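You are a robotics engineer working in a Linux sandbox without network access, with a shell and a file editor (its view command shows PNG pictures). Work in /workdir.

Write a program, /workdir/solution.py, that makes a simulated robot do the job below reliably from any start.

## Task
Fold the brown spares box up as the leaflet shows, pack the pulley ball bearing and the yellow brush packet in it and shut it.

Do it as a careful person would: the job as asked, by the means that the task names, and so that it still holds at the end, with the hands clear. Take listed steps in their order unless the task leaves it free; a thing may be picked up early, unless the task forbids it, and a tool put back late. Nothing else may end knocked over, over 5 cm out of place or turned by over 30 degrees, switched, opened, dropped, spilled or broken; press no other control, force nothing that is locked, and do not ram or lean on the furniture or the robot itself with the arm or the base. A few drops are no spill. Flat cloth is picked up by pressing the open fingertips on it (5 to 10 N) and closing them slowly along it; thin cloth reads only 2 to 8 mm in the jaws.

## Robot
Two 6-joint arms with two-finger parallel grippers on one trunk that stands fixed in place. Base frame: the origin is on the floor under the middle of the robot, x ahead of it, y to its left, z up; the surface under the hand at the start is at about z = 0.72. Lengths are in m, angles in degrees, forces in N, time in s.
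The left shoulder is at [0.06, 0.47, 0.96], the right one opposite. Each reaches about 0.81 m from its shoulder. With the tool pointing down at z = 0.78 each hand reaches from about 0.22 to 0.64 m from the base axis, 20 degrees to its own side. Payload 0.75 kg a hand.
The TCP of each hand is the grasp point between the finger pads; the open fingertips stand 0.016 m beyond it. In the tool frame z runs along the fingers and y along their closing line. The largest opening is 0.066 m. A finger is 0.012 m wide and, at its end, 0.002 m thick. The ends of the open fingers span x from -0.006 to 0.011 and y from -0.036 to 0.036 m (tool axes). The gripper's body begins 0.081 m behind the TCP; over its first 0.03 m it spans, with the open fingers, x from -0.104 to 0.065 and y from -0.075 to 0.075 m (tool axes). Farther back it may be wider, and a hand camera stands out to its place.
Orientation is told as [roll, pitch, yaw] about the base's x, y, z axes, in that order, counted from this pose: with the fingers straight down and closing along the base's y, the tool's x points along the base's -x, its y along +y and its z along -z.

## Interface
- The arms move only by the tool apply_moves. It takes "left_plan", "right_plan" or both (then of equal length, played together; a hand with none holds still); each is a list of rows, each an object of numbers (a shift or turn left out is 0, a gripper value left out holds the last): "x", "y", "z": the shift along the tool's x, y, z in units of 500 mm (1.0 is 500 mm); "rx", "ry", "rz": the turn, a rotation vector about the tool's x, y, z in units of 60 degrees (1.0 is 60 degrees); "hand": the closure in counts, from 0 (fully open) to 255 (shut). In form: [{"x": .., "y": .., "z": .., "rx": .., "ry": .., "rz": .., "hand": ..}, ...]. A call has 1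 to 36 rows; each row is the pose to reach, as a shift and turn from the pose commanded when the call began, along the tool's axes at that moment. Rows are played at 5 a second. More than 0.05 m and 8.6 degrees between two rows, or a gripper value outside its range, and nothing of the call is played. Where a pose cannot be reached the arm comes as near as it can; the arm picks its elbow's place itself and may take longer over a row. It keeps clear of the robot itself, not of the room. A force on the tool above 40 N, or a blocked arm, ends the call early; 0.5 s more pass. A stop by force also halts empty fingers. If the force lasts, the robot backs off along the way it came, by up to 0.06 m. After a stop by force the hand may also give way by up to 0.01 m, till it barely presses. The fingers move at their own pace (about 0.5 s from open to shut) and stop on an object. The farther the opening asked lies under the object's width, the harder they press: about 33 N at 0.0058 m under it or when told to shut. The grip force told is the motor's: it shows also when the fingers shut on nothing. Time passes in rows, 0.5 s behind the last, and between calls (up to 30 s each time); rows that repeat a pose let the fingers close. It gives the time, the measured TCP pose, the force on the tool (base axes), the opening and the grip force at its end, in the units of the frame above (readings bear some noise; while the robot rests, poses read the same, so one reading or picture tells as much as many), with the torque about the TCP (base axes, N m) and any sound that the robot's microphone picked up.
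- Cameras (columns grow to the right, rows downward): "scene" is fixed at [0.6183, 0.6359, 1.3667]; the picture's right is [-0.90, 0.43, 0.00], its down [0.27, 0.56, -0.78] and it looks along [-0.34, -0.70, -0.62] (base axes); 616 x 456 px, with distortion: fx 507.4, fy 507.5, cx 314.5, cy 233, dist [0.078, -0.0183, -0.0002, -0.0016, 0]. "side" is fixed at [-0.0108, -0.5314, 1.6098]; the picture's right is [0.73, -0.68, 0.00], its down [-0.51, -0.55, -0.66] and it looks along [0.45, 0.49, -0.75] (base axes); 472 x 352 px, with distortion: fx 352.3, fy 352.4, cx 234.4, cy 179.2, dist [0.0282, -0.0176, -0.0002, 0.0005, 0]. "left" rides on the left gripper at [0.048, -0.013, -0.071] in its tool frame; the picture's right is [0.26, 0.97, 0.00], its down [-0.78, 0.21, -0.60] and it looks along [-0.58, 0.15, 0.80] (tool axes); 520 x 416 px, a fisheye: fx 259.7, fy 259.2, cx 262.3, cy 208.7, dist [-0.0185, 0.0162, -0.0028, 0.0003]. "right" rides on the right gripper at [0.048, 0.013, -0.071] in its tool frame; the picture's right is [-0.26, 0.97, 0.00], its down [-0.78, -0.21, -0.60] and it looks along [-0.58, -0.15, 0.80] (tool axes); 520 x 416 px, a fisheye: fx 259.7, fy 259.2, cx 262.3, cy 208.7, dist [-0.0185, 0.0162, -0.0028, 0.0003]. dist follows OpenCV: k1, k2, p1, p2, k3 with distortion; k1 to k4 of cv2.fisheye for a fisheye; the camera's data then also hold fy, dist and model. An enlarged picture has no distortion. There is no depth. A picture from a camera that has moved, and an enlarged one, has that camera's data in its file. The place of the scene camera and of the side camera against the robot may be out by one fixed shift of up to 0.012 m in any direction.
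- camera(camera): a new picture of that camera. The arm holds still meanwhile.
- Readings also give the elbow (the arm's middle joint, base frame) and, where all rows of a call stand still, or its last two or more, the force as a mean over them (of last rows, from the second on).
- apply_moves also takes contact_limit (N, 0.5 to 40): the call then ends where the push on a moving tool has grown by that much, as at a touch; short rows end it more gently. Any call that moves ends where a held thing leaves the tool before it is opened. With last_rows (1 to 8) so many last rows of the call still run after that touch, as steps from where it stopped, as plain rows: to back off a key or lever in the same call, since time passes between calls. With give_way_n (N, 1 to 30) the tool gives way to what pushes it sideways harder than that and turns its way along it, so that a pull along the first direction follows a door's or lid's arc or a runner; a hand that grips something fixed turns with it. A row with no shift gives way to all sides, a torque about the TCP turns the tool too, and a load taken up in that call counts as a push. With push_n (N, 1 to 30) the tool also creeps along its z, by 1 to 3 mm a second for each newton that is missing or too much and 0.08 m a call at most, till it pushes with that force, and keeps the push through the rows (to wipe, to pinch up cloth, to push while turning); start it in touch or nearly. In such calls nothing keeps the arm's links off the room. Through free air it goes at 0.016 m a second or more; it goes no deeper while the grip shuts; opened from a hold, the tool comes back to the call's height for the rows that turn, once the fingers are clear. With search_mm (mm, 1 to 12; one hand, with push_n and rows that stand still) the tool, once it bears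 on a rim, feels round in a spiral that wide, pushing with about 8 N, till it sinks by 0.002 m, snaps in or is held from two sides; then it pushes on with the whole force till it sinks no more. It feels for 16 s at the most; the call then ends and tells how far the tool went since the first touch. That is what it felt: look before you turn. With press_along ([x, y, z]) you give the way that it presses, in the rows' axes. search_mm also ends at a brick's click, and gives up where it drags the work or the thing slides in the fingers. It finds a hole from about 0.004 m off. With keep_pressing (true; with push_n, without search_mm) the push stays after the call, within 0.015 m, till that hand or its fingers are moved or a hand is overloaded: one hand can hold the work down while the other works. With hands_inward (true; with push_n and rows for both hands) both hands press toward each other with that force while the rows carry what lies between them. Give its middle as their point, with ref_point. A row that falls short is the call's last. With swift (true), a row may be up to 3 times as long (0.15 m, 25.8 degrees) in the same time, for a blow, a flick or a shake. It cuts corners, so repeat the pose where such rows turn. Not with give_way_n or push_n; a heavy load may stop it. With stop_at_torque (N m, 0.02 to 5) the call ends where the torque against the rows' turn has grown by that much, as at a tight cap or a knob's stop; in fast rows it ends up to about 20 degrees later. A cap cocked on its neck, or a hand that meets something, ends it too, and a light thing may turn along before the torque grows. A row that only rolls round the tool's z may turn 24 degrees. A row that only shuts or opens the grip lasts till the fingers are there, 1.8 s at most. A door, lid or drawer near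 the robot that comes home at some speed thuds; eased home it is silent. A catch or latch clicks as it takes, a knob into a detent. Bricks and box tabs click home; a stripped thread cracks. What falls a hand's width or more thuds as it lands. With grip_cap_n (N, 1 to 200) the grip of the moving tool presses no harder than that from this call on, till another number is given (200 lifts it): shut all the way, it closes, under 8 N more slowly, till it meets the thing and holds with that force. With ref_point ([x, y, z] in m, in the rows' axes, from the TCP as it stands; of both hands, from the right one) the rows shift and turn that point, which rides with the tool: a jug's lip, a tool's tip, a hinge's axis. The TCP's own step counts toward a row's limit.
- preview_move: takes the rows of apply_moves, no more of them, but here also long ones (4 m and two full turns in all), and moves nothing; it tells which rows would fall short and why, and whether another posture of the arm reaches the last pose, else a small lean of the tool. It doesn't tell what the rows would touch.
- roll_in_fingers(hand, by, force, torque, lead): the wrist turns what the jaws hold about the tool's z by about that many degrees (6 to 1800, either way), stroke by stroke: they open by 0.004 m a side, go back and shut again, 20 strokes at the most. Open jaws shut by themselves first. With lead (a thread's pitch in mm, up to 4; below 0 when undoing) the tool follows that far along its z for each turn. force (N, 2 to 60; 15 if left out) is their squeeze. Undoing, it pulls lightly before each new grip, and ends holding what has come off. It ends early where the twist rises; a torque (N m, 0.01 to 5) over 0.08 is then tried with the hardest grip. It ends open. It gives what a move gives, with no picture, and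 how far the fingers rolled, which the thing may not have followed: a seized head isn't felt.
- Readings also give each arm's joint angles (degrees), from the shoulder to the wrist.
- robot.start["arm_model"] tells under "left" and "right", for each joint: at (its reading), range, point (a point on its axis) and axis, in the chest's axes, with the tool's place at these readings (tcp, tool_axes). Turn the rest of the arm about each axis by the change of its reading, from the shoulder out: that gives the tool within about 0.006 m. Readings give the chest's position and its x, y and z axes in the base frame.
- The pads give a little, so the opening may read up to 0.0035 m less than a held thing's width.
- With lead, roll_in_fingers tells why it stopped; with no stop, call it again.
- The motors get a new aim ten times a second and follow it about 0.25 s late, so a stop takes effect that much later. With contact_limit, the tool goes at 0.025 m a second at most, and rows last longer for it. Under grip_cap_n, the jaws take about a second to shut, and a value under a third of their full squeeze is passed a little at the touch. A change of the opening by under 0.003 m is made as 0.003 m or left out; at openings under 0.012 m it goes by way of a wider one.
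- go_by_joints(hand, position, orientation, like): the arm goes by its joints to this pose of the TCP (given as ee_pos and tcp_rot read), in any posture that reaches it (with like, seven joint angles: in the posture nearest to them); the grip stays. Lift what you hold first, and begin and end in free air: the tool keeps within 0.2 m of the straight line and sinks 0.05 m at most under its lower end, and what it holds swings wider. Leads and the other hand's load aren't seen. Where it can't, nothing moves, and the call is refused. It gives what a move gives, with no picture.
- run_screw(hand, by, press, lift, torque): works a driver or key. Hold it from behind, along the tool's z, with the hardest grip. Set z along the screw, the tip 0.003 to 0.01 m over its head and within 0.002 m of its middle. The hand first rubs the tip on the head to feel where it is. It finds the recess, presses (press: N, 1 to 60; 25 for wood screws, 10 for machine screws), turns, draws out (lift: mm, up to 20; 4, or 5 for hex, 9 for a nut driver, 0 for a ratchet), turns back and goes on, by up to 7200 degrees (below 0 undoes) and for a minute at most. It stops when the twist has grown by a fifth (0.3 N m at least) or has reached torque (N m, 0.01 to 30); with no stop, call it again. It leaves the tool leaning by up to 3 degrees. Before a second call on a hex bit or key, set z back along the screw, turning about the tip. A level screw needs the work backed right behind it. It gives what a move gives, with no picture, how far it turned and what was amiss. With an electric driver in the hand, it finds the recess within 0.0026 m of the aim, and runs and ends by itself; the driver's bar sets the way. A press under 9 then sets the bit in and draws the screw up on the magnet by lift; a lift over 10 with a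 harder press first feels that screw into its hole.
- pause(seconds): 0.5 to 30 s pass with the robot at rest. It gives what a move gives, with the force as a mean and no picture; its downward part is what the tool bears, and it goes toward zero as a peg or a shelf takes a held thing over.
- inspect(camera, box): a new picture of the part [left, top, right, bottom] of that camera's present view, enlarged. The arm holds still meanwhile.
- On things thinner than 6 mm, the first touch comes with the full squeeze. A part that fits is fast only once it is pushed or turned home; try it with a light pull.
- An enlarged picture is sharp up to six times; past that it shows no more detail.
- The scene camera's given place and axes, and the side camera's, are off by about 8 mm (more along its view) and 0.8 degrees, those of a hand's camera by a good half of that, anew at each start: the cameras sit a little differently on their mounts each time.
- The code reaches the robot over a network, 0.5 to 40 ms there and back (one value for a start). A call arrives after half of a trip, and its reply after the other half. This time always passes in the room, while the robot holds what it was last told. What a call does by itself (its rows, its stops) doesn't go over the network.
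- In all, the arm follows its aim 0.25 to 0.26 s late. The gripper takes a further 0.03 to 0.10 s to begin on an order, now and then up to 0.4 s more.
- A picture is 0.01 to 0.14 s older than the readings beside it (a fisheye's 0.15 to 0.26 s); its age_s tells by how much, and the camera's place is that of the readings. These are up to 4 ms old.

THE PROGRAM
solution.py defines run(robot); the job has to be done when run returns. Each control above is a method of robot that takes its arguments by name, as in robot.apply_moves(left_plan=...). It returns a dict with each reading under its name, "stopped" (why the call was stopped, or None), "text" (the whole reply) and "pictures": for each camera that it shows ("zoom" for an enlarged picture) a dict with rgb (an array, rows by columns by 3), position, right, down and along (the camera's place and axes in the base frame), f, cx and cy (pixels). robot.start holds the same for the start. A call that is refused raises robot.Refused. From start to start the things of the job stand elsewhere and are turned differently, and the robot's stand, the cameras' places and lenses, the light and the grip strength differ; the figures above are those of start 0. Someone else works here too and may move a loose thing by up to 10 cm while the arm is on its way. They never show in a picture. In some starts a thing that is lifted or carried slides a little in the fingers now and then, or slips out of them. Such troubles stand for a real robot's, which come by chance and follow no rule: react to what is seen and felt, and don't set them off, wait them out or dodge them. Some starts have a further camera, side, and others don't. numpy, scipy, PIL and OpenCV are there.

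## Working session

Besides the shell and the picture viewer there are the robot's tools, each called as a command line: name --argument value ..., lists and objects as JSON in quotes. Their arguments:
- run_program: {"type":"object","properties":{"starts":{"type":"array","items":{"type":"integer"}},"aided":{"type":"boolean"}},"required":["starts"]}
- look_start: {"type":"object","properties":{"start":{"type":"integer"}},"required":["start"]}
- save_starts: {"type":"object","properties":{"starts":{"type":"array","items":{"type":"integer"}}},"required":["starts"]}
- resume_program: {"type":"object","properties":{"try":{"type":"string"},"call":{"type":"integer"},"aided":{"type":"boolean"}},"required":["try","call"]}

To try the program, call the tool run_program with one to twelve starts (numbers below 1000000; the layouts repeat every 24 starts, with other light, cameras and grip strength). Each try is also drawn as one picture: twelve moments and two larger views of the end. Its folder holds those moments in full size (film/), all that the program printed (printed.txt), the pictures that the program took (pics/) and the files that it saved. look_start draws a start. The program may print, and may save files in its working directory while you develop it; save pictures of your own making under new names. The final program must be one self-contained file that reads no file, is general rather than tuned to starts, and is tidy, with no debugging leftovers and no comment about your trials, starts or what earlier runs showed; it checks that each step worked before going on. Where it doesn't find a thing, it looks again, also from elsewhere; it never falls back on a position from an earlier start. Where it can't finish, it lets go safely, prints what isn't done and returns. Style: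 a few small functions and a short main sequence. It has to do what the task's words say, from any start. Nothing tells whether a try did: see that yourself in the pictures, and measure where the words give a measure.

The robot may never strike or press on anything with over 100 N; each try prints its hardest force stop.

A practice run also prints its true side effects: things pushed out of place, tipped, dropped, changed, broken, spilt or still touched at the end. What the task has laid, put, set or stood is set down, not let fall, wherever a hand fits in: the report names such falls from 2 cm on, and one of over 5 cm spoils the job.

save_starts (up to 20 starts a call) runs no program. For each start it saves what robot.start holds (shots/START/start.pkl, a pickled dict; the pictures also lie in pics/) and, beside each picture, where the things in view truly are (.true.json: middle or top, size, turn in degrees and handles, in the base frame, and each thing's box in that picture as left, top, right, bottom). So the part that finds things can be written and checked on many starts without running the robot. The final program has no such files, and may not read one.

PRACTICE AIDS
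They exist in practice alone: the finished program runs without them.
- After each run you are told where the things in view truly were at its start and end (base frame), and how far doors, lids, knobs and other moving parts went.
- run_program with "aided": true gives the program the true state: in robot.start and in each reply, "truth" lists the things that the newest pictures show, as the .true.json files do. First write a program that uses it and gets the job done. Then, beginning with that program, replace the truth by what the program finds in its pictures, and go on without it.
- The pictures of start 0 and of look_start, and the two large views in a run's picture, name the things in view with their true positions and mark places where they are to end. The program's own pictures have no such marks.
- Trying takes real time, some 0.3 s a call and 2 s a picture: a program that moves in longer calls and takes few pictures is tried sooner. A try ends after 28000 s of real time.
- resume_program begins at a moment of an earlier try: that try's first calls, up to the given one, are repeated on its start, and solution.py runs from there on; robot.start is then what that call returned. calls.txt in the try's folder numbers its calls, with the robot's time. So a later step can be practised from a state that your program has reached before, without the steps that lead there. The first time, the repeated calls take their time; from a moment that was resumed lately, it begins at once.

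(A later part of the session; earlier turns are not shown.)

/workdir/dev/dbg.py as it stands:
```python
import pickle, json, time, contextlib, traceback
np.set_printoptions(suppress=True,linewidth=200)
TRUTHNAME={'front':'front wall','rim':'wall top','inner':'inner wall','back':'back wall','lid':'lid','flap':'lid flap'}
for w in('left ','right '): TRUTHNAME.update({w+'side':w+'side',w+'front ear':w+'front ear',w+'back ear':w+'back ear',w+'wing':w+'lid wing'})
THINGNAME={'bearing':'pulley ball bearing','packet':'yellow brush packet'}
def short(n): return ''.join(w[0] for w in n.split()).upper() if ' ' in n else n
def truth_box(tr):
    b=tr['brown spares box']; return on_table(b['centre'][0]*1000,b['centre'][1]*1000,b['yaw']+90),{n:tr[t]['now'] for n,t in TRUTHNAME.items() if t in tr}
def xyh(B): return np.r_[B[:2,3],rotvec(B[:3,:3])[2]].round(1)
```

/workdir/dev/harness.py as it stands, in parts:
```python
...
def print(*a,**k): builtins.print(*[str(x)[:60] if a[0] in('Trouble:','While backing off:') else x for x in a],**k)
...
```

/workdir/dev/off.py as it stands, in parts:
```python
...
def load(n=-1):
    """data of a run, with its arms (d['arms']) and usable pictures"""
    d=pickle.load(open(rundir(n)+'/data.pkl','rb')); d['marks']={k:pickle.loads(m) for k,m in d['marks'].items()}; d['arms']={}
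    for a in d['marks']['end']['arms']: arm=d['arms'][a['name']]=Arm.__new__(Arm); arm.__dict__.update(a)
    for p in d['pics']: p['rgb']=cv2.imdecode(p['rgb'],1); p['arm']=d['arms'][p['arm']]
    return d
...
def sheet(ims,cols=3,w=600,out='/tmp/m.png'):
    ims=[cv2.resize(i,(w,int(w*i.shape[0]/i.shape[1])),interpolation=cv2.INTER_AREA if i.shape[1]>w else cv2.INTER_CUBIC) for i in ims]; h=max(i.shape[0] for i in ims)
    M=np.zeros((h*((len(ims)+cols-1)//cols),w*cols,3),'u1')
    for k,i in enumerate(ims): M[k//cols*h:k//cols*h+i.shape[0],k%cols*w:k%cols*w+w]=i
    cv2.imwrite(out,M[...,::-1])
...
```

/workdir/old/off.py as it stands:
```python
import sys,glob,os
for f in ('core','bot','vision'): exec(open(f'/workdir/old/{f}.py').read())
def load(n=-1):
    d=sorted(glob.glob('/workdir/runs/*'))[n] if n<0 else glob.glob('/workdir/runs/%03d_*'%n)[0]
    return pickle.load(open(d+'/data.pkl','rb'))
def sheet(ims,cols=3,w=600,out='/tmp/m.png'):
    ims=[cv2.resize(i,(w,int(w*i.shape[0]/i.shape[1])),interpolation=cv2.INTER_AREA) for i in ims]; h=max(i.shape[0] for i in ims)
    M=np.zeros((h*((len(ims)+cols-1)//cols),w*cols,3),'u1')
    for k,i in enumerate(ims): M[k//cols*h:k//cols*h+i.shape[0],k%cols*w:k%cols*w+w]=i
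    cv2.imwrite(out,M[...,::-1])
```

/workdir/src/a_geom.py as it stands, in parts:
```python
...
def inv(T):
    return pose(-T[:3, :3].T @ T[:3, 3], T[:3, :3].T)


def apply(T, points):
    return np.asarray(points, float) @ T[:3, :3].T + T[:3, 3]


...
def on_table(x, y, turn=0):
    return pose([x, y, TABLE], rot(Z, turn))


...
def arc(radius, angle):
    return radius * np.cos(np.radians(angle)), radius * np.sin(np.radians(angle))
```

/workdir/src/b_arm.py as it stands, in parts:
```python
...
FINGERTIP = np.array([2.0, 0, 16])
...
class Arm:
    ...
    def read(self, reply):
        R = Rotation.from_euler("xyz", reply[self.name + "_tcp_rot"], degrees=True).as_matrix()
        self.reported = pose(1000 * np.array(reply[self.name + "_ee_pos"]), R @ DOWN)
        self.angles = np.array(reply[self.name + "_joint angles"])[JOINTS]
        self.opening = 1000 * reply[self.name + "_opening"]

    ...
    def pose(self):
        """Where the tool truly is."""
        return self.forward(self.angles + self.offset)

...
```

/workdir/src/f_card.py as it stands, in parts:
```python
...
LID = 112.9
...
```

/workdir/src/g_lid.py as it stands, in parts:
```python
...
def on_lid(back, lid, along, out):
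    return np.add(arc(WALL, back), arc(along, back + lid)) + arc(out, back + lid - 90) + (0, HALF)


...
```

```bash
cd /workdir; cat > dev/lt.py <<'E'
exec(open('/workdir/dev/off.py').read())
d=load(sys.argv[1]); L,R=d['arms']['left'],d['arms']['right']; last=None
for e in d['log']:
    if int(sys.argv[2])<=e['n']<=int(sys.argv[3]) and 'left_opening' in e:
        L.read(e); R.read(e); F=on_table(*e['truth'][0])@pose([61.5,0,0]); t=e['truth'][1]; b,l,f=t['back'],t['lid'],t['flap']; root=on_lid(b,l,LID,0)
        tp=lambda T,k: '%.0f,%.0f'%tuple(apply(inv(F)@T,FINGERTIP+k*33*Y)[::2]); c=lambda p:'%.0f,%.0f'%tuple(p)
        s='up %s lo %s(%s) R %s(%s) | %.0f/%.0f/%.0f root %s edge %s box %s t%s'%(tp(L.pose,-1),tp(L.pose,1),tp(e['goal']['left'][0],1),tp(R.pose,0),tp(e['goal']['right'][0],0),b,l,f,c(root),c(root+arc(31,b+l+f)),c(e['truth'][0][:2]),e['truth'][2])
        if s!=last: print(e['n'],s)
        last=s
E
python dev/lt.py 062_start24 470 503; echo; python dev/lt.py 062_start38 507 512
```

```text
470 up 143,109 lo 194,67(192,70) R -87,30(-91,27) | 0/-0/50 root 152,2 edge 172,25 box 309,0 t0
471 up 110,48 lo 161,6(161,8) R -88,30(-92,27) | 0/-0/50 root 152,2 edge 172,25 box 309,1 t0
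472 up -78,188 lo -27,145(-49,140) R -88,30(-91,27) | 40/65/58 root 1,136 edge -29,145 box 309,0 t0
473 up -103,180 lo -52,138(-49,140) R -88,30(-91,27) | 12/26/58 root 128,78 edge 125,109 box 309,0 t0
474 up -105,181 lo -54,138(-50,140) R -89,30(-92,27) | 12/26/58 root 128,78 edge 125,109 box 309,1 t0
475 up 82,164 lo 132,121(131,119) R -88,30(-92,27) | 12/26/50 root 128,78 edge 129,109 box 309,1 t0
476 up 81,164 lo 132,121(131,119) R -89,31(-92,27) | 12/26/50 root 128,78 edge 129,109 box 310,1 t0
477 up 82,164 lo 132,121(131,119) R -87,30(-91,27) | 12/25/50 root 128,79 edge 129,110 box 309,1 t0
478 up 85,164 lo 135,122(134,119) R -126,72(-125,73) | 13/25/50 root 127,80 edge 128,111 box 309,-2 t0
479 up 86,206 lo 136,164(134,163) R -126,187(-125,186) | 13/25/50 root 127,80 edge 128,111 box 309,-2 t0
480 up 39,185 lo 104,185(105,185) R -152,185(-152,185) | 13/25/50 root 127,80 edge 128,111 box 309,-2 t0
481 up 40,184 lo 104,184(105,185) R -152,186(-152,185) | 13/25/50 root 127,80 edge 128,111 box 309,-2 t0
485 up 177,76 lo 227,34(227,37) R -92,75(-90,77) | 13/25/50 root 127,80 edge 128,111 box 309,-2 t0
486 up 177,76 lo 227,34(227,37) R -88,30(-90,27) | 13/25/50 root 127,80 edge 128,111 box 309,-2 t0
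487 up 177,76 lo 227,34(227,37) R -86,30(-90,27) | 13/25/50 root 127,80 edge 128,111 box 309,-2 t0
488 up 177,76 lo 227,34(227,37) R -86,29(-90,27) | 13/25/50 root 127,80 edge 128,111 box 309,-2 t0
489 up 124,57 lo 174,15(175,15) R -86,30(-90,27) | 13/25/50 root 127,80 edge 128,111 box 309,-2 t0
490 up 86,58 lo 136,15(141,15) R -86,30(-90,27) | 20/36/50 root 99,109 edge 90,139 box 309,-2 t0
491 up 8,94 lo 59,52(64,51) R -86,30(-90,27) | 43/66/50 root -8,135 edge -37,146 box 309,-2 t0
492 up -14,90 lo 37,48(35,49) R -86,30(-90,27) | 51/72/50 root -38,126 edge -69,130 box 309,-2 t0
493 up -20,90 lo 31,48(25,47) R -87,29(-89,27) | 56/71/50 root -45,125 edge -76,127 box 312,-4 t0
494 up -35,85 lo 16,42(19,42) R -87,30(-89,27) | 66/71/50 root -66,114 edge -97,111 box 312,-4 t0
495 up -35,85 lo 15,42(19,42) R -86,30(-89,27) | 66/71/50 root -67,114 edge -98,110 box 312,-4 t0
496 up -35,84 lo 15,42(20,42) R -86,30(-88,27) | 66/71/50 root -68,113 edge -99,109 box 312,-5 t0
497 up -35,84 lo 16,42(21,42) R -127,71(-125,73) | 66/71/50 root -67,114 edge -98,110 box 311,-6 t0
498 up -37,82 lo 13,40(16,37) R -126,71(-124,73) | 67/73/50 root -71,110 edge -101,105 box 311,-7 t0
499 up -27,76 lo 24,33(25,31) R -112,72(-111,73) | 49/90/50 root -60,104 edge -91,99 box 312,-21 t0
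500 up -27,76 lo 23,33(25,31) R -151,118(-149,119) | 48/91/50 root -60,104 edge -91,99 box 312,-21 t0
501 up -26,75 lo 24,33(26,31) R -110,117(-110,118) | 47/92/50 root -60,103 edge -90,98 box 312,-22 t0
502 up -18,74 lo 29,28(27,27) R -98,96(-97,99) | 39/98/50 root -51,104 edge -82,101 box 310,-25 t0
503 up -18,74 lo 29,28(28,27) R -93,92(-94,94) | 38/98/50 root -51,104 edge -81,101 box 309,-26 t0

507 up 140,110 lo 190,68(191,70) R -87,31(-91,27) | 0/-0/46 root 152,2 edge 174,24 box 301,2 t0
508 up 110,48 lo 161,6(161,8) R -87,31(-91,27) | 0/-0/46 root 152,2 edge 174,24 box 301,2 t0
509 up -80,190 lo -29,147(-50,140) R -86,31(-91,27) | 71/40/47 root -27,144 edge -55,156 box 301,2 t0
510 up -104,182 lo -53,140(-50,140) R -86,31(-91,27) | 80/40/47 root -50,138 edge -80,145 box 301,2 t0
511 up -104,182 lo -53,139(-50,140) R -86,31(-91,27) | 80/40/47 root -50,138 edge -81,145 box 301,2 t0
512 up 81,162 lo 131,120(131,119) R -86,31(-91,27) | 38/19/46 root 93,120 edge 86,150 box 301,2 t0
```

```bash
cd /workdir; python dev/lt.py 062_start38 533 552; echo; python dev/lt.py 062_start32 723 742; grep -A12 "^STEP 16" runs/062_start{38,32}/log.txt | cut -c24-150 | grep -v "^STEP"
```

```text
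533 up -37,82 lo 14,40(16,42) R -87,30(-91,27) | 91/41/46 root -76,125 edge -107,126 box 302,-2 t0
534 up -37,83 lo 14,40(17,42) R -85,31(-89,27) | 91/41/46 root -76,125 edge -107,126 box 302,-3 t0
535 up -34,83 lo 16,41(21,42) R -123,72(-123,73) | 91/40/46 root -73,127 edge -104,129 box 301,-6 t0
536 up -40,78 lo 11,36(15,37) R -124,72(-123,73) | 91/47/46 root -84,116 edge -115,114 box 301,-6 t0
537 up -45,72 lo 6,30(10,31) R -124,72(-123,73) | 91/55/46 root -93,105 edge -124,99 box 301,-6 t0
538 up -45,72 lo 6,30(10,31) R -162,119(-161,119) | 91/55/46 root -94,104 edge -124,98 box 301,-6 t0
539 up -45,72 lo 6,29(10,31) R -123,121(-124,122) | 91/55/46 root -94,104 edge -124,98 box 302,-6 t0
540 up -37,72 lo 11,27(10,27) R -116,100(-114,102) | 90/50/49 root -87,113 edge -117,107 box 302,-8 t0
541 up -37,73 lo 10,27(10,27) R -114,95(-114,96) | 90/50/61 root -86,113 edge -115,103 box 302,-8 t0
542 up -39,72 lo 9,26(10,27) R -111,84(-110,87) | 91/50/79 root -88,112 edge -112,92 box 302,-8 t0
543 up -39,72 lo 9,27(13,27) R -105,76(-102,80) | 91/51/98 root -89,111 edge -105,84 box 300,-11 t0
544 up -39,72 lo 9,27(14,27) R -103,76(-102,80) | 91/51/99 root -89,111 edge -104,84 box 300,-12 t0
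545 up -39,72 lo 10,27(14,27) R -103,76(-102,80) | 91/51/100 root -88,111 edge -103,84 box 300,-12 t0
546 up -38,71 lo 10,27(15,27) R -98,72(-96,75) | 91/51/111 root -89,110 edge -99,81 box 299,-13 t0
547 up -39,72 lo 10,28(15,27) R -97,72(-96,75) | 90/51/113 root -88,111 edge -97,81 box 299,-13 t0
548 up -39,73 lo 10,29(15,27) R -96,73(-96,75) | 90/51/113 root -88,111 edge -97,81 box 299,-13 t0
549 up -42,68 lo 11,29(15,27) R -101,62(-99,64) | 90/57/110 root -94,102 edge -101,72 box 299,-13 t0
550 up -42,69 lo 11,30(15,27) R -100,62(-99,64) | 89/58/109 root -94,102 edge -101,72 box 299,-13 t0
551 up -42,70 lo 11,30(15,27) R -102,61(-99,64) | 88/59/105 root -93,102 edge -103,73 box 300,-13 t0
552 up -42,66 lo 13,30(14,27) R -104,51(-102,54) | 84/67/100 root -96,94 edge -105,65 box 300,-12 t0

723 up -34,83 lo 16,40(21,42) R -126,71(-126,73) | 91/37/31 root -70,129 edge -99,140 box 304,-3 t0
724 up -38,79 lo 12,37(15,37) R -127,70(-126,73) | 91/43/31 root -78,123 edge -108,131 box 304,-3 t0
725 up -45,73 lo 6,31(10,31) R -127,70(-126,73) | 91/52/31 root -90,109 edge -121,113 box 304,-3 t0
726 up -45,73 lo 6,30(10,31) R -165,116(-164,119) | 91/52/31 root -91,108 edge -122,111 box 304,-3 t0
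727 up -46,73 lo 5,30(10,31) R -124,121(-123,123) | 91/53/31 root -91,108 edge -122,111 box 305,-3 t0
728 up -38,68 lo 10,23(7,27) R -118,101(-117,103) | 89/59/40 root -95,101 edge -126,97 box 305,-2 t0
729 up -43,69 lo 5,23(7,27) R -117,96(-117,97) | 88/63/39 root -97,96 edge -127,90 box 305,-2 t0
730 up -43,69 lo 4,23(6,27) R -118,96(-118,97) | 88/63/39 root -97,95 edge -127,90 box 305,-1 t0
731 up -43,68 lo 5,23(6,27) R -118,94(-118,97) | 87/64/39 root -97,95 edge -128,89 box 305,-1 t0
732 up -46,68 lo 2,23(5,27) R -115,87(-115,87) | 83/72/39 root -98,87 edge -128,80 box 305,0 t0
733 up -46,68 lo 2,23(5,27) R -115,87(-115,87) | 83/72/39 root -98,87 edge -128,79 box 305,0 t0
734 up -45,68 lo 3,23(5,27) R -114,86(-115,87) | 83/73/39 root -99,86 edge -129,78 box 305,0 t0
735 up -48,67 lo 0,23(3,27) R -114,79(-113,80) | 85/76/37 root -103,78 edge -132,69 box 306,2 t0
736 up -49,67 lo -0,23(3,27) R -113,79(-113,80) | 85/76/35 root -103,78 edge -133,69 box 306,2 t0
737 up -48,68 lo 0,24(4,27) R -112,79(-112,80) | 85/76/34 root -104,77 edge -133,69 box 306,1 t0
738 up -50,69 lo -0,25(1,27) R -111,73(-110,75) | 85/80/33 root -105,70 edge -135,61 box 307,3 t0
739 up -54,67 lo -1,27(1,27) R -113,62(-113,64) | 88/82/32 root -110,59 edge -139,47 box 307,3 t0
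740 up -54,68 lo -2,28(1,27) R -114,61(-113,64) | 89/82/32 root -111,58 edge -139,46 box 307,3 t0
741 up -54,69 lo -2,29(2,27) R -113,61(-112,64) | 89/82/32 root -111,58 edge -139,46 box 308,2 t0
742 up -54,66 lo 2,30(2,27) R -114,52(-114,54) | 89/87/30 root -112,49 edge -140,36 box 308,2 t0
t:STEP 16 shut the lid call 521 t=1064
t-Trouble: the flap has not gone in behind the front wall
t-  #566 look [303.7 -13.5  76.4] off [ 3.7 -0.5  0.4] pur 0.99 back=54(51) lid=45(43) flap=37(64) RW=88(92) RBE=85(89) LBE=84(
t-  #613 look [306.  -16.2  76.2] off [4.  0.8 0.2] pur 0.98 back=87(87) lid=92(93) flap=86(86) RW=88(92) inner=100(95) RBE=85(
t-The box is folded, packed and shut.
t-calls 614 sim 1209 real 1517 cpu 38 21:28:14
t-END front=89 rim=84 inner=95 back=87 lid=93 flap=86 LS=89 LFE=90 LBE=89 LW=94 RS=91 RFE=90 RBE=89 RW=92

t:STEP 16 shut the lid call 709 t=1349
t-  #757 look [309.6  -4.1  76.4] off [ 0.6 -3.1 -0.6] pur 0.98 back=54(52) lid=52(52) flap=18(23) RW=85(91) RBE=84(89) RS=86(9
t-  #805 look [311.8  -7.4  74.9] off [ 0.8 -3.4 -0.1] pur 0.98 back=54(53) lid=54(54) flap=24(21) LW=97(91) RW=85(90) RBE=84(8
t-Trouble: the flap has not gone in behind the front wall
t-  #852 look [297.2 -60.5  74.5] off [ 0.2 -4.5 -0.5] pur 0.98 back=53(53) lid=53(54) flap=63(71) LW=97(90) RW=85(90) rim=79(8
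t-  #864 look [306.4   0.5  80.2] off [ 1.4 -4.5 -0.8] pur 0.98 flap=63(71) LW=97(90) RW=85(90) rim=79(84) RBE=84(89) RS=86(91)
t-  #909 look [308.5  -7.2  79.1] off [ 1.5 -3.2 -0.9] pur 0.98 back=84(87) lid=92(94) flap=86(85) LW=97(90) RW=85(90) rim=79(8
t-The box is folded, packed and shut.
t-calls 910 sim 1661 real 2174 cpu 54 21:38:11
t-END front=89 rim=86 inner=93 back=87 lid=94 flap=85 LS=89 LFE=90 LBE=89 LW=90 RS=91 RFE=90 RBE=89 RW=90
```

```bash
cd /workdir; python dev/lt.py 062_start38 553 560; echo; python dev/lt.py 062_start38 581 606 | cut -c1-110; echo;  python dev/lt.py 062_start29 550 570 | cut -c1-110
```

```text
553 up -44,63 lo 14,31(14,27) R -106,41(-102,45) | 84/73/98 root -99,86 edge -107,56 box 300,-12 t0
554 up -45,62 lo 13,30(14,27) R -106,40(-102,45) | 84/72/98 root -100,85 edge -108,55 box 300,-12 t0
555 up -45,61 lo 13,29(14,27) R -107,40(-102,45) | 85/72/98 root -100,85 edge -108,55 box 300,-12 t0
556 up -47,56 lo 13,29(14,27) R -108,38(-102,45) | 86/77/103 root -106,73 edge -108,42 box 300,-12 t0
557 up -48,55 lo 13,28(13,29) R -108,38(-108,38) | 86/78/103 root -106,72 edge -107,41 box 301,-12 t0
558 up -48,56 lo 12,29(13,29) R -109,38(-108,38) | 86/78/103 root -106,72 edge -108,41 box 301,-12 t0
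559 up -33,89 lo 27,62(24,62) R -122,67(-121,69) | 76/56/64 root -68,122 edge -97,113 box 300,-13 t0
560 up -35,128 lo 26,102(24,102) R -121,109(-121,109) | 68/52/64 root -42,136 edge -73,133 box 300,-13 t0

581 up -41,78 lo 9,35(14,37) R -126,73(-125,73) | 78/64/64 root -82,108 edge -110,94 box 301,-17 t0
582 up -45,72 lo 5,30(9,31) R -127,73(-125,73) | 82/66/64 root -91,99 edge -117,83 box 301,-17 t0
583 up -45,71 lo 6,29(9,31) R -165,118(-164,119) | 82/66/64 root -91,99 edge -117,82 box 301,-17 t0
584 up -46,72 lo 5,30(9,31) R -127,122(-123,123) | 83/66/64 root -92,98 edge -118,82 box 301,-17 t0
585 up -38,71 lo 10,26(9,27) R -117,102(-115,103) | 80/66/64 root -87,103 edge -113,88 box 301,-19 t0
586 up -41,72 lo 7,26(9,27) R -113,98(-115,97) | 82/65/64 root -89,102 edge -115,87 box 301,-19 t0
587 up -41,72 lo 7,27(9,27) R -114,97(-115,97) | 82/65/64 root -89,102 edge -115,87 box 301,-19 t0
588 up -40,72 lo 8,26(9,27) R -114,97(-115,97) | 81/65/64 root -88,103 edge -115,87 box 301,-19 t0
589 up -39,71 lo 8,25(9,27) R -110,86(-110,87) | 81/66/71 root -88,102 edge -113,83 box 301,-19 t0
590 up -43,70 lo 5,25(9,27) R -108,78(-107,80) | 82/68/84 root -91,98 edge -110,73 box 301,-19 t0
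591 up -43,70 lo 6,25(9,27) R -107,78(-107,80) | 82/68/85 root -91,98 edge -109,73 box 301,-19 t0
592 up -43,71 lo 5,26(9,27) R -107,78(-107,80) | 81/68/86 root -91,98 edge -109,73 box 301,-19 t0
593 up -43,70 lo 6,26(9,27) R -103,74(-102,75) | 82/68/96 root -92,96 edge -105,68 box 301,-19 t0
594 up -44,70 lo 5,26(8,27) R -104,73(-103,75) | 82/68/97 root -92,97 edge -104,68 box 301,-18 t0
595 up -44,70 lo 5,26(8,27) R -103,74(-103,75) | 82/68/97 root -91,98 edge -104,69 box 301,-18 t0
596 up -47,67 lo 6,28(7,27) R -109,61(-107,64) | 83/70/91 root -95,92 edge -109,65 box 302,-17 t0
597 up -50,66 lo 5,30(7,27) R -111,52(-109,54) | 83/72/88 root -98,87 edge -112,59 box 302,-17 t0
598 up -52,61 lo 5,29(7,27) R -113,43(-110,45) | 84/76/88 root -102,78 edge -114,50 box 302,-17 t0
599 up -52,61 lo 6,29(7,27) R -113,43(-110,45) | 84/76/88 root -102,78 edge -114,49 box 302,-17 t0
600 up -53,60 lo 5,29(7,27) R -114,41(-110,45) | 84/76/88 root -103,78 edge -114,49 box 302,-17 t0
601 up -55,49 lo 6,23(7,27) R -113,42(-110,45) | 86/86/90 root -109,57 edge -113,26 box 302,-17 t0
602 up -54,49 lo 6,23(7,27) R -141,75(-140,75) | 86/86/90 root -109,57 edge -113,26 box 302,-17 t0
603 up -55,46 lo 8,24(7,27) R -141,75(-140,75) | 86/89/89 root -110,50 edge -113,19 box 302,-17 t0
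604 up -55,41 lo 8,23(7,27) R -142,76(-140,75) | 87/92/87 root -111,42 edge -113,11 box 302,-17 t0
605 up -55,41 lo 8,22(7,27) R -142,76(-140,75) | 87/93/86 root -111,41 edge -113,10 box 302,-17 t0
606 up -57,43 lo 7,24(7,27) R -142,76(-140,75) | 87/93/86 root -111,41 edge -113,10 box 302,-17 t0

550 up -46,71 lo 5,28(9,31) R -126,70(-125,73) | 91/53/34 root -92,107 edge -123,108 box 306,-7 t0
551 up -47,71 lo 4,29(9,31) R -163,119(-163,119) | 91/54/34 root -93,106 edge -124,106 box 306,-7 t0
552 up -47,70 lo 4,28(9,31) R -123,122(-123,123) | 91/54/34 root -93,106 edge -124,106 box 307,-7 t0
553 up -37,70 lo 11,25(9,27) R -115,102(-115,103) | 79/65/50 root -85,106 edge -115,98 box 307,-9 t0
554 up -40,70 lo 8,24(8,27) R -115,97(-116,97) | 80/66/57 root -86,104 edge -115,92 box 308,-8 t0
555 up -49,69 lo -1,23(1,27) R -119,86(-118,87) | 82/68/62 root -93,96 edge -119,79 box 308,-1 t0
556 up -50,67 lo -1,23(1,27) R -116,78(-115,80) | 83/70/77 root -95,93 edge -115,69 box 308,-1 t0
557 up -50,67 lo -1,23(2,27) R -110,72(-109,75) | 83/70/99 root -95,92 edge -105,63 box 308,-2 t0
558 up -51,68 lo -2,24(2,27) R -109,72(-109,75) | 83/70/101 root -95,92 edge -104,63 box 308,-2 t0
559 up -50,68 lo -1,24(3,27) R -108,72(-108,75) | 83/70/103 root -95,93 edge -103,63 box 308,-3 t0
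560 up -54,65 lo -1,26(3,27) R -113,61(-111,64) | 84/72/101 root -99,86 edge -106,56 box 309,-3 t0
561 up -54,65 lo -1,26(3,27) R -113,60(-111,64) | 84/72/100 root -99,87 edge -106,57 box 309,-3 t0
562 up -54,66 lo -1,27(3,27) R -113,60(-111,64) | 83/72/99 root -98,87 edge -106,57 box 309,-3 t0
563 up -57,62 lo -1,27(1,27) R -118,49(-115,54) | 84/75/90 root -101,81 edge -112,52 box 311,-2 t0
564 up -59,60 lo -1,29(1,27) R -117,43(-115,45) | 85/77/93 root -104,75 edge -112,45 box 311,-2 t0
565 up -61,51 lo -0,25(1,27) R -117,42(-115,45) | 86/85/94 root -109,58 edge -111,27 box 311,-2 t0
566 up -60,50 lo 0,24(1,27) R -146,75(-145,75) | 86/85/90 root -109,58 edge -114,27 box 311,-2 t0
567 up -61,46 lo 1,24(1,27) R -146,75(-145,75) | 86/88/89 root -110,51 edge -113,20 box 311,-2 t0
568 up -61,41 lo 2,22(1,27) R -146,76(-145,75) | 87/94/86 root -111,40 edge -113,9 box 311,-2 t0
569 up -61,40 lo 2,22(1,27) R -147,75(-145,75) | 87/94/85 root -111,38 edge -113,7 box 311,-2 t0
570 up -62,41 lo 1,23(1,27) R -146,76(-145,75) | 87/94/85 root -111,38 edge -113,7 box 311,-2 t0
```

```bash
cd /workdir; grep -A12 "^STEP 14" runs/062_start32/log.txt; tail -n +1 src/d_vision.py | grep -n "def " ; sed -n '/^def sight_bearing/,$p' src/d_vision.py; python - <<'E'
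exec(open('/workdir/dev/off.py').read())
d=load('062_start32'); ps=[p for p in d['pics'] if 535<p['n']<560]; print([(p['n'],p['arm'].name) for p in ps]); sheet([p['rgb'] for p in ps[:6]],3,420)
E
```

```text
STEP 14 pack the packet call 535 t=1074
  #538 spot packet 0.58 [202.  172.3 -96. ] off [-234.   469.3] -49
Trouble: the packet is no longer where it was
  #547 look [277.4  83.5 -13.1] off [ 1.4 -3.5 -0.1] pur 0.97 flap=36(31) LBE=90(85) LS=82(88)
  #550 spot packet 0.00 NO 
  #553 spot packet 0.00 NO 
  #556 spot packet 1.07 [ 434.7 -301.7  -48. ] off [-1.3 -4.7] -1
  #559 spot packet 0.61 [199.1 176.4 -96. ] off [-236.9  473.4] -49
Trouble: the packet is no longer where it was
  #568 look [277.6  83.8 -13.2] off [ 1.6 -3.2 -0.2] pur 0.97 flap=36(31) LBE=89(85) LS=82(88)
  #571 spot packet 0.00 NO 
  #574 spot packet 0.00 NO 
  #577 spot packet 1.07 [ 434.7 -301.7  -48. ] off [-1.3 -4.7] -1
11:def camera_pose(picture):
15:def project(picture, camera, points):
24:def sample(image, pixels):
28:def cells(points):
33:def filled(polygons):
41:def distance_to(mask):
46:def read_map(values, points):
50:def overhead(picture, height=0):
55:def without_fingers(picture, arm):
65:def sorted_out(picture):
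80:def table_top(pictures):
88:def silhouette(polygons, eye):
93:def views_of(colour, pictures, top):
98:def agreement(polygons, views):
102:def purity(polygons, views):
107:def climb(score, x, steps, finest=0.1):
119:def search(shape, views, size, turns):
121:    def score(x):
132:def sight_packet(picture, top):
139:def sight_bearing(picture, top):
149:def find_edges(picture, camera, angles, reach):
187:def edge_misses(picture, camera, frames, edges):
192:def fit_edges(pictures, box, angles, camera_doubt=(0.6, 0.2), reaches=(8, 5, 3)):
196:    def state(x):
202:    def misses(x):
219:def match_box(views, box, angles, changed=()):
221:    def score(x):
233:def see_box(pictures, top, box, angles, changed):
244:def calibrate(arms, shots, box):
251:    def install(x):
257:    def misses(x):
def sight_bearing(picture, top):
    """How clearly the picture shows the bearing's red seal (about 1 is clear), and its pose."""
    red, green, blue = overhead(picture, TALL)
    redness = np.minimum(red - green, red - 2 * green + blue) / (red + green + blue + 0.3)
    off_ring = CELL * np.hypot(*np.mgrid[-18:19, -18:19]) - SEAL_RADIUS
    narrow, wide = (np.exp(-(off_ring / width) ** 2) for width in (2.5, 9))
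    response = cv2.filter2D(redness, -1, narrow / narrow.sum() - wide / wide.sum()) * top
    return response.max() / 0.04, on_table(*GRID[response >= 0.8 * response.max()].mean(0)[:2], 0)


def find_edges(picture, camera, angles, reach):
    """Match outline points to edges in the picture: their panels, places, pixel normals and pixels."""
    all_frames = panel_frames(angles)
    frames, eye, spots = all_frames[OWNER], camera[:3, 3], SPOTS.copy()
    view = eye - placed(frames, spots)
    distance = np.linalg.norm(view, axis=1)
    facing = (view * frames[:, :3, 2]).sum(1) / distance
    spots[:, 2] += np.sign(facing) * HALF
    points = placed(frames, spots)
    pixels = project(picture, camera, points)
    tangent = project(picture, camera, placed(frames, spots + 0.1 * ALONG)) - pixels
    normal = np.c_[-tangent[:, 1], tangent[:, 0]] / (np.linalg.norm(tangent, axis=1)[:, None] + 1e-9)
    per_mm = ((project(picture, camera, placed(frames, spots + OUTWARD)) - pixels) * normal).sum(1)
    normal *= np.sign(per_mm)[:, None]
    ok = (np.abs(facing) > 0.15) & (pixels > 6).all(1) & (pixels < np.array(picture["rgb"].shape[1::-1]) - 6).all(1)
    ok &= first_hit(all_frames, eye, points, 1) > 1 - 4 / distance
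    for px in (1.5, 5):
        beyond = spots + OUTWARD * np.minimum(px / (np.abs(per_mm) + 1e-6), 15)[:, None]
        ok &= np.isinf(first_hit(all_frames, eye, placed(frames, beyond)))
    owner, spots, pixels, normal = OWNER[ok], spots[ok], pixels[ok], normal[ok]
    if not ok.any():
        return owner, spots, normal, pixels
    s = np.arange(-reach - 8, reach + 8.1, 0.5)
    lines = pixels[:, None] + normal[:, None] * s[:, None]
    red, _, blue = sample(picture["rgb"], lines).transpose(2, 0, 1)
    card, table = red - blue, (red < 1.17 * blue) & (blue > 0.35)
    slope = -gaussian_filter1d(card, 1.6, axis=1, order=1)
    inside, outside = np.roll(card, 5, 1), np.roll(card, -5, 1)
    good = (inside > 0.15) & (outside < 0.4 * inside) & np.roll(maximum_filter1d(table, 9, axis=1), -9, 1)
    good &= (np.abs(s) <= reach) & (slope == maximum_filter1d(slope, 3, axis=1)) & (slope > 0.05 * inside)
    score = np.where(good, slope / np.maximum(inside, 0.15) / (1 + np.abs(s) / reach), 0)
    rows, best = np.arange(len(score)), np.clip(score.argmax(1), 1, len(s) - 2)
    a, b, c = (slope[rows, best + k] for k in (-1, 0, 1))
    shift = s[best] + 0.25 * (a - c) / np.minimum(a - 2 * b + c, -1e-6)
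    ok = score[rows, best] > 0
    return owner[ok], spots[ok], normal[ok], (pixels + normal * shift[:, None])[ok]


def edge_misses(picture, camera, frames, edges):
    owner, spots, normal, pixels = edges
    return ((project(picture, camera, placed(frames[owner], spots)) - pixels) * normal).sum(1)


def fit_edges(pictures, box, angles, camera_doubt=(0.6, 0.2), reaches=(8, 5, 3)):
    """Refine the box's pose and the bent creases' angles; also gives the edges that fit, per picture."""
    doubt = np.r_[4, 4, 2, np.tile(np.repeat(camera_doubt, 3), len(pictures)), np.full(len(angles), 5)]

    def state(x):
        move, nudges, turns = np.split(x * doubt, [3, 3 + 6 * len(pictures)])
        moved = nudged(box, np.r_[move[:2], 0, 0, 0, move[2]])
        cameras = [inv(moved) @ nudged(p["pose"], d) for p, d in zip(pictures, nudges.reshape(-1, 6))]
        return moved, {name: angles[name] + turn for name, turn in zip(angles, turns)}, cameras

    def misses(x):
        _, now, cameras = state(x)
        frames = panel_frames(now)
        return [edge_misses(p, camera, frames, e) for p, camera, e in zip(pictures, cameras, edges)]

    x = np.zeros(len(doubt))
    for reach in reaches:
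        _, now, cameras = state(x)
        edges = [find_edges(p, camera, now, reach) for p, camera in zip(pictures, cameras)]
        for scale in reach / np.array([3, 4.5, 6]):
            miss = np.concatenate(misses(x))
            J = np.array([(np.concatenate(misses(x + 1e-3 * e)) - miss) / 1e-3 for e in np.eye(len(x))])
            weight = 1 / (1 + (miss / scale) ** 2) ** 2 / (4 * scale ** 2 + 1)
            x = x - np.linalg.solve((J * weight) @ J.T + np.eye(len(x)), J @ (weight * miss) + x)
    return *state(x)[:2], [[part[np.abs(miss) < 1] for part in e] for e, miss in zip(edges, misses(x))]


def match_box(views, box, angles, changed=()):
    """From a guess, the pose and crease angles of the box; the changed creases may have any angle."""
    def score(x):
        now = {**angles, **dict(zip(changed, x[3:]))}
        return agreement(blank_shape(on_table(*x[:3]), now), views) - 0.3 * np.abs(x - guess)[3:].sum()

    guess = np.r_[box[:2, 3], heading(box), [angles[name] for name in changed]]
    steps = np.diag(np.r_[4, 4, 2, np.full(len(changed), 8)])
    steps = np.r_[steps, np.diff(steps[3:], axis=0)]       # one crease up and the next down
    starts = [np.r_[guess[:3], bends] for bends in product(range(0, 120, 18), repeat=len(changed))]
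    x = max((climb(score, x, steps, 0.2) for x in [guess] + sorted(starts, key=score)[-2:]), key=score)
    return on_table(*x[:3]), {**angles, **dict(zip(changed, x[3:]))}


def see_box(pictures, top, box, angles, changed):
    """The box's pose and crease angles, or None if no shape fits the pictures."""
    views = views_of("card", pictures, top)
    for lost in (False, True):
        if lost:
            box = search(lambda T: blank_shape(T, angles), views, 300, heading(box) + np.arange(-60, 61, 30))
        found, now, edges = fit_edges(pictures, *match_box(views, box, angles, changed))
        if purity(blank_shape(found, now), views) > 0.95 and sum(len(e[0]) for e in edges) > 40:
            return found, now


def calibrate(arms, shots, box):
    """Set the joint offsets and camera mounts from pictures of the flat blank and their edges.

    Gives the blank's pose and each picture's misfit in pixels."""
    doubt = np.r_[np.tile([1, 1, 1, 2.5, 2.5, 2.5, 4, 4, 4, 0.6, 0.6, 0.6], 2), 30, 30, 10]
    flat = panel_frames({})

    def install(x):
        d = x * doubt
        for arm, part in zip(arms, (d[:12], d[12:24])):
            arm.offset, arm.mount = part[:6], nudged(np.eye(4), part[6:])
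        return nudged(box, np.r_[d[24:26], 0, 0, 0, d[26]])

    def misses(x):
        into_box = inv(install(x))
        return [edge_misses(p, into_box @ p["arm"].eye(p["readings"]), flat, edges) for p, edges in shots]

    x = least_squares(lambda x: np.concatenate([m * 4 / np.sqrt(len(m)) for m in misses(x)] + [x]),
                      np.zeros(len(doubt)), method="lm", xtol=1e-3, ftol=1e-3).x
    misfits = [np.sqrt(np.mean(m ** 2)) for m in misses(x)]
    return install(x), misfits


[(538, 'right'), (545, 'left'), (547, 'right'), (550, 'left'), (553, 'left'), (556, 'right'), (559, 'right')]
```

View /tmp/m.png

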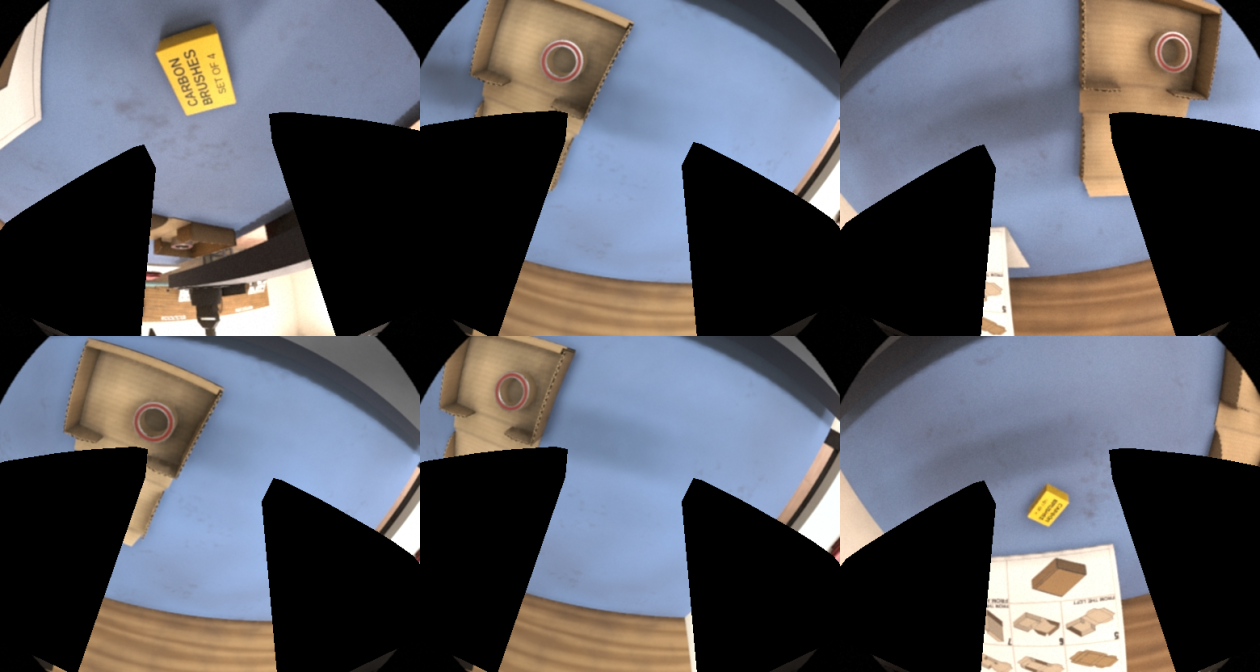

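```bash
cd /workdir; sed -n 1,137p src/d_vision.py
```

```text
# ---------------------------------------------------------------- seeing

CELL = 2.0
GRID = np.stack(np.meshgrid(np.arange(100, 900, CELL), np.arange(-600, 600, CELL), [TABLE]), -1)[:, :, 0]
TALL = 22                    # height of the bearing and of the packet
SEAL_RADIUS = 22
PACKET_CORNERS = np.array([[(x, y, z) for x, y in ((28, 19), (-28, 19), (-28, -19), (28, -19))] for z in (0, TALL)])
PACKET_FACES = np.array([PACKET_CORNERS[1]] + [PACKET_CORNERS[[0, 0, 1, 1], [k - 1, k, k, k - 1]] for k in range(4)])


def camera_pose(picture):
    return from_axes(picture["position"], [picture["right"], picture["down"], picture["along"]])


def project(picture, camera, points):
    """Pixels of points in a hand camera's fisheye picture."""
    p = apply(inv(camera), points)
    radius = np.hypot(p[..., 0], p[..., 1]) + 1e-9
    theta = np.minimum(np.arctan2(radius, p[..., 2]), 1.5)
    scale = theta * np.polyval([*picture["dist"][::-1], 1], theta ** 2) / radius
    return p[..., :2] * scale[..., None] * [picture["f"], picture["fy"]] + [picture["cx"], picture["cy"]]


def sample(image, pixels):
    return cv2.remap(image, pixels[..., 0].astype("f4"), pixels[..., 1].astype("f4"), cv2.INTER_LINEAR)


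def cells(points):
    """Column and row of points in the maps of the table."""
    return (points[..., :2] - GRID[0, 0, :2]) / CELL


def filled(polygons):
    """A map that is 1 inside convex polygons."""
    mask = np.zeros(GRID.shape[:2], "i1")
    for corners in np.rint(16 * cells(polygons)).astype("i4"):
        cv2.fillConvexPoly(mask, corners, 1, shift=4)
    return mask


def distance_to(mask):
    """A map of the distance to a region, below zero inside it."""
    return CELL * (distance_transform_edt(mask == 0) - distance_transform_edt(mask != 0))


def read_map(values, points):
    return map_coordinates(values, cells(np.reshape(points, (-1, 3))).T[::-1], order=0, mode="nearest")


def overhead(picture, height=0):
    """The picture's red, green and blue as maps of the level at a height above the table."""
    return sample(picture["rgb"], project(picture, picture["pose"], GRID + height * Z)).transpose(2, 0, 1)


def without_fingers(picture, arm):
    """The picture with the hand's own fingers blacked out."""
    rgb = picture["rgb"].copy()
    for side in (1, -1):
        finger = np.array([(x, side * (arm.opening / 2 + y), 18 - d) for d in range(0, 90, 8)
                           for x in (-6 - 0.32 * d, min(9 + 0.3 * d, 28)) for y in (0.08 * d - 2, 4 + 0.36 * d)])
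        cv2.fillConvexPoly(rgb, cv2.convexHull(project(picture, arm.camera @ arm.mount, finger).astype("i4")), 0)
    return dict(picture, rgb=rgb)


def sorted_out(picture):
    """The picture in units of the table's colour, with maps of bare table, white paper, card and yellow."""
    picture = dict(picture, pose=picture["arm"].eye(picture["readings"]))
    colours = overhead(picture)
    bluish = (colours[2] > 1.05 * colours[0]) & (colours[2] > 60)
    if bluish.sum() < 500:
        raise Trouble("a picture does not show the table")
    table = np.median(colours[:, bluish], 1)
    red, green, blue = colours / table[:, None, None]
    cool, warm = red < 1.17 * blue, (red > 1.68 * blue) & (red > 0.55)
    yellow = warm & (green > 1.9 * blue)
    return dict(picture, rgb=(picture["rgb"] / table).astype("f4"), table=cool & (blue > 0.48),
                white=~cool & ~warm & (blue > 0.8), card=warm & ~yellow, yellow=yellow)


def table_top(pictures):
    """A map of the table, with all that lies on it."""
    seen = binary_opening(sum(p["table"] for p in pictures) > 1, iterations=10)
    if not seen.any():
        raise Trouble("the table is not to be seen")
    return filled(cv2.convexHull(GRID[seen, :2].astype("f4")).transpose(1, 0, 2)) > 0


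def silhouette(polygons, eye):
    """The part of the table that the polygons hide from the eye."""
    return filled(eye + (polygons - eye) * (eye[2] - TABLE) / np.maximum(eye[2] - polygons[..., 2:], 20))


def views_of(colour, pictures, top):
    """For each picture its eye and a map of votes: 1 for the colour, -1 for bare table."""
    return [(p["pose"][:3, 3], (p[colour] & top).astype("i1") - p["table"]) for p in pictures]


def agreement(polygons, views):
    return sum(cv2.sumElems(silhouette(polygons, eye) * votes)[0] for eye, votes in views)


def purity(polygons, views):
    """1 if a shape covers only its own colour, less as bare table shows through it."""
    return agreement(polygons, views) / (50 + agreement(polygons, [(eye, np.abs(votes)) for eye, votes in views]))


def climb(score, x, steps, finest=0.1):
    """The place of the best score near x, found by ever smaller steps along the rows of steps."""
    best, scale = score(x), 1.0
    while scale > finest:
        before = best
        for step in np.r_[steps, -steps] * scale:
            while (value := score(x + step)) > best:
                best, x = value, x + step
        scale /= 1 if best > before else 2
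    return x


def search(shape, views, size, turns):
    """The pose of a shape, looked for all over the table; shape gives polygons for a pose."""
    def score(x):
        return agreement(shape(on_table(*x)), views)

    heat = cv2.GaussianBlur(sum((votes > 0).astype("f4") for _, votes in views), (0, 0), size / 4 / CELL)
    middle = GRID.reshape(-1, 3)[heat.argmax()]
    starts = [np.r_[(middle - shape(on_table(0, 0, turn)).mean((0, 1)))[:2], turn] for turn in turns]
    steps = np.diag([size / 12, size / 12, 8])
    rough = max((climb(score, x, steps, 0.4) for x in starts), key=score)
    return on_table(*climb(score, rough, steps / 4))


def sight_packet(picture, top):
    """How clearly the picture shows the packet (about 1 is clear), and its pose."""
    [(eye, _)] = views = views_of("yellow", [picture], top)
    T = search(lambda T: apply(T, PACKET_FACES), views, 56, (0, 60, 120))
    return agreement(apply(T, PACKET_FACES), views) / (1 + silhouette(apply(T, PACKET_FACES), eye).sum()) / 0.8, T
```

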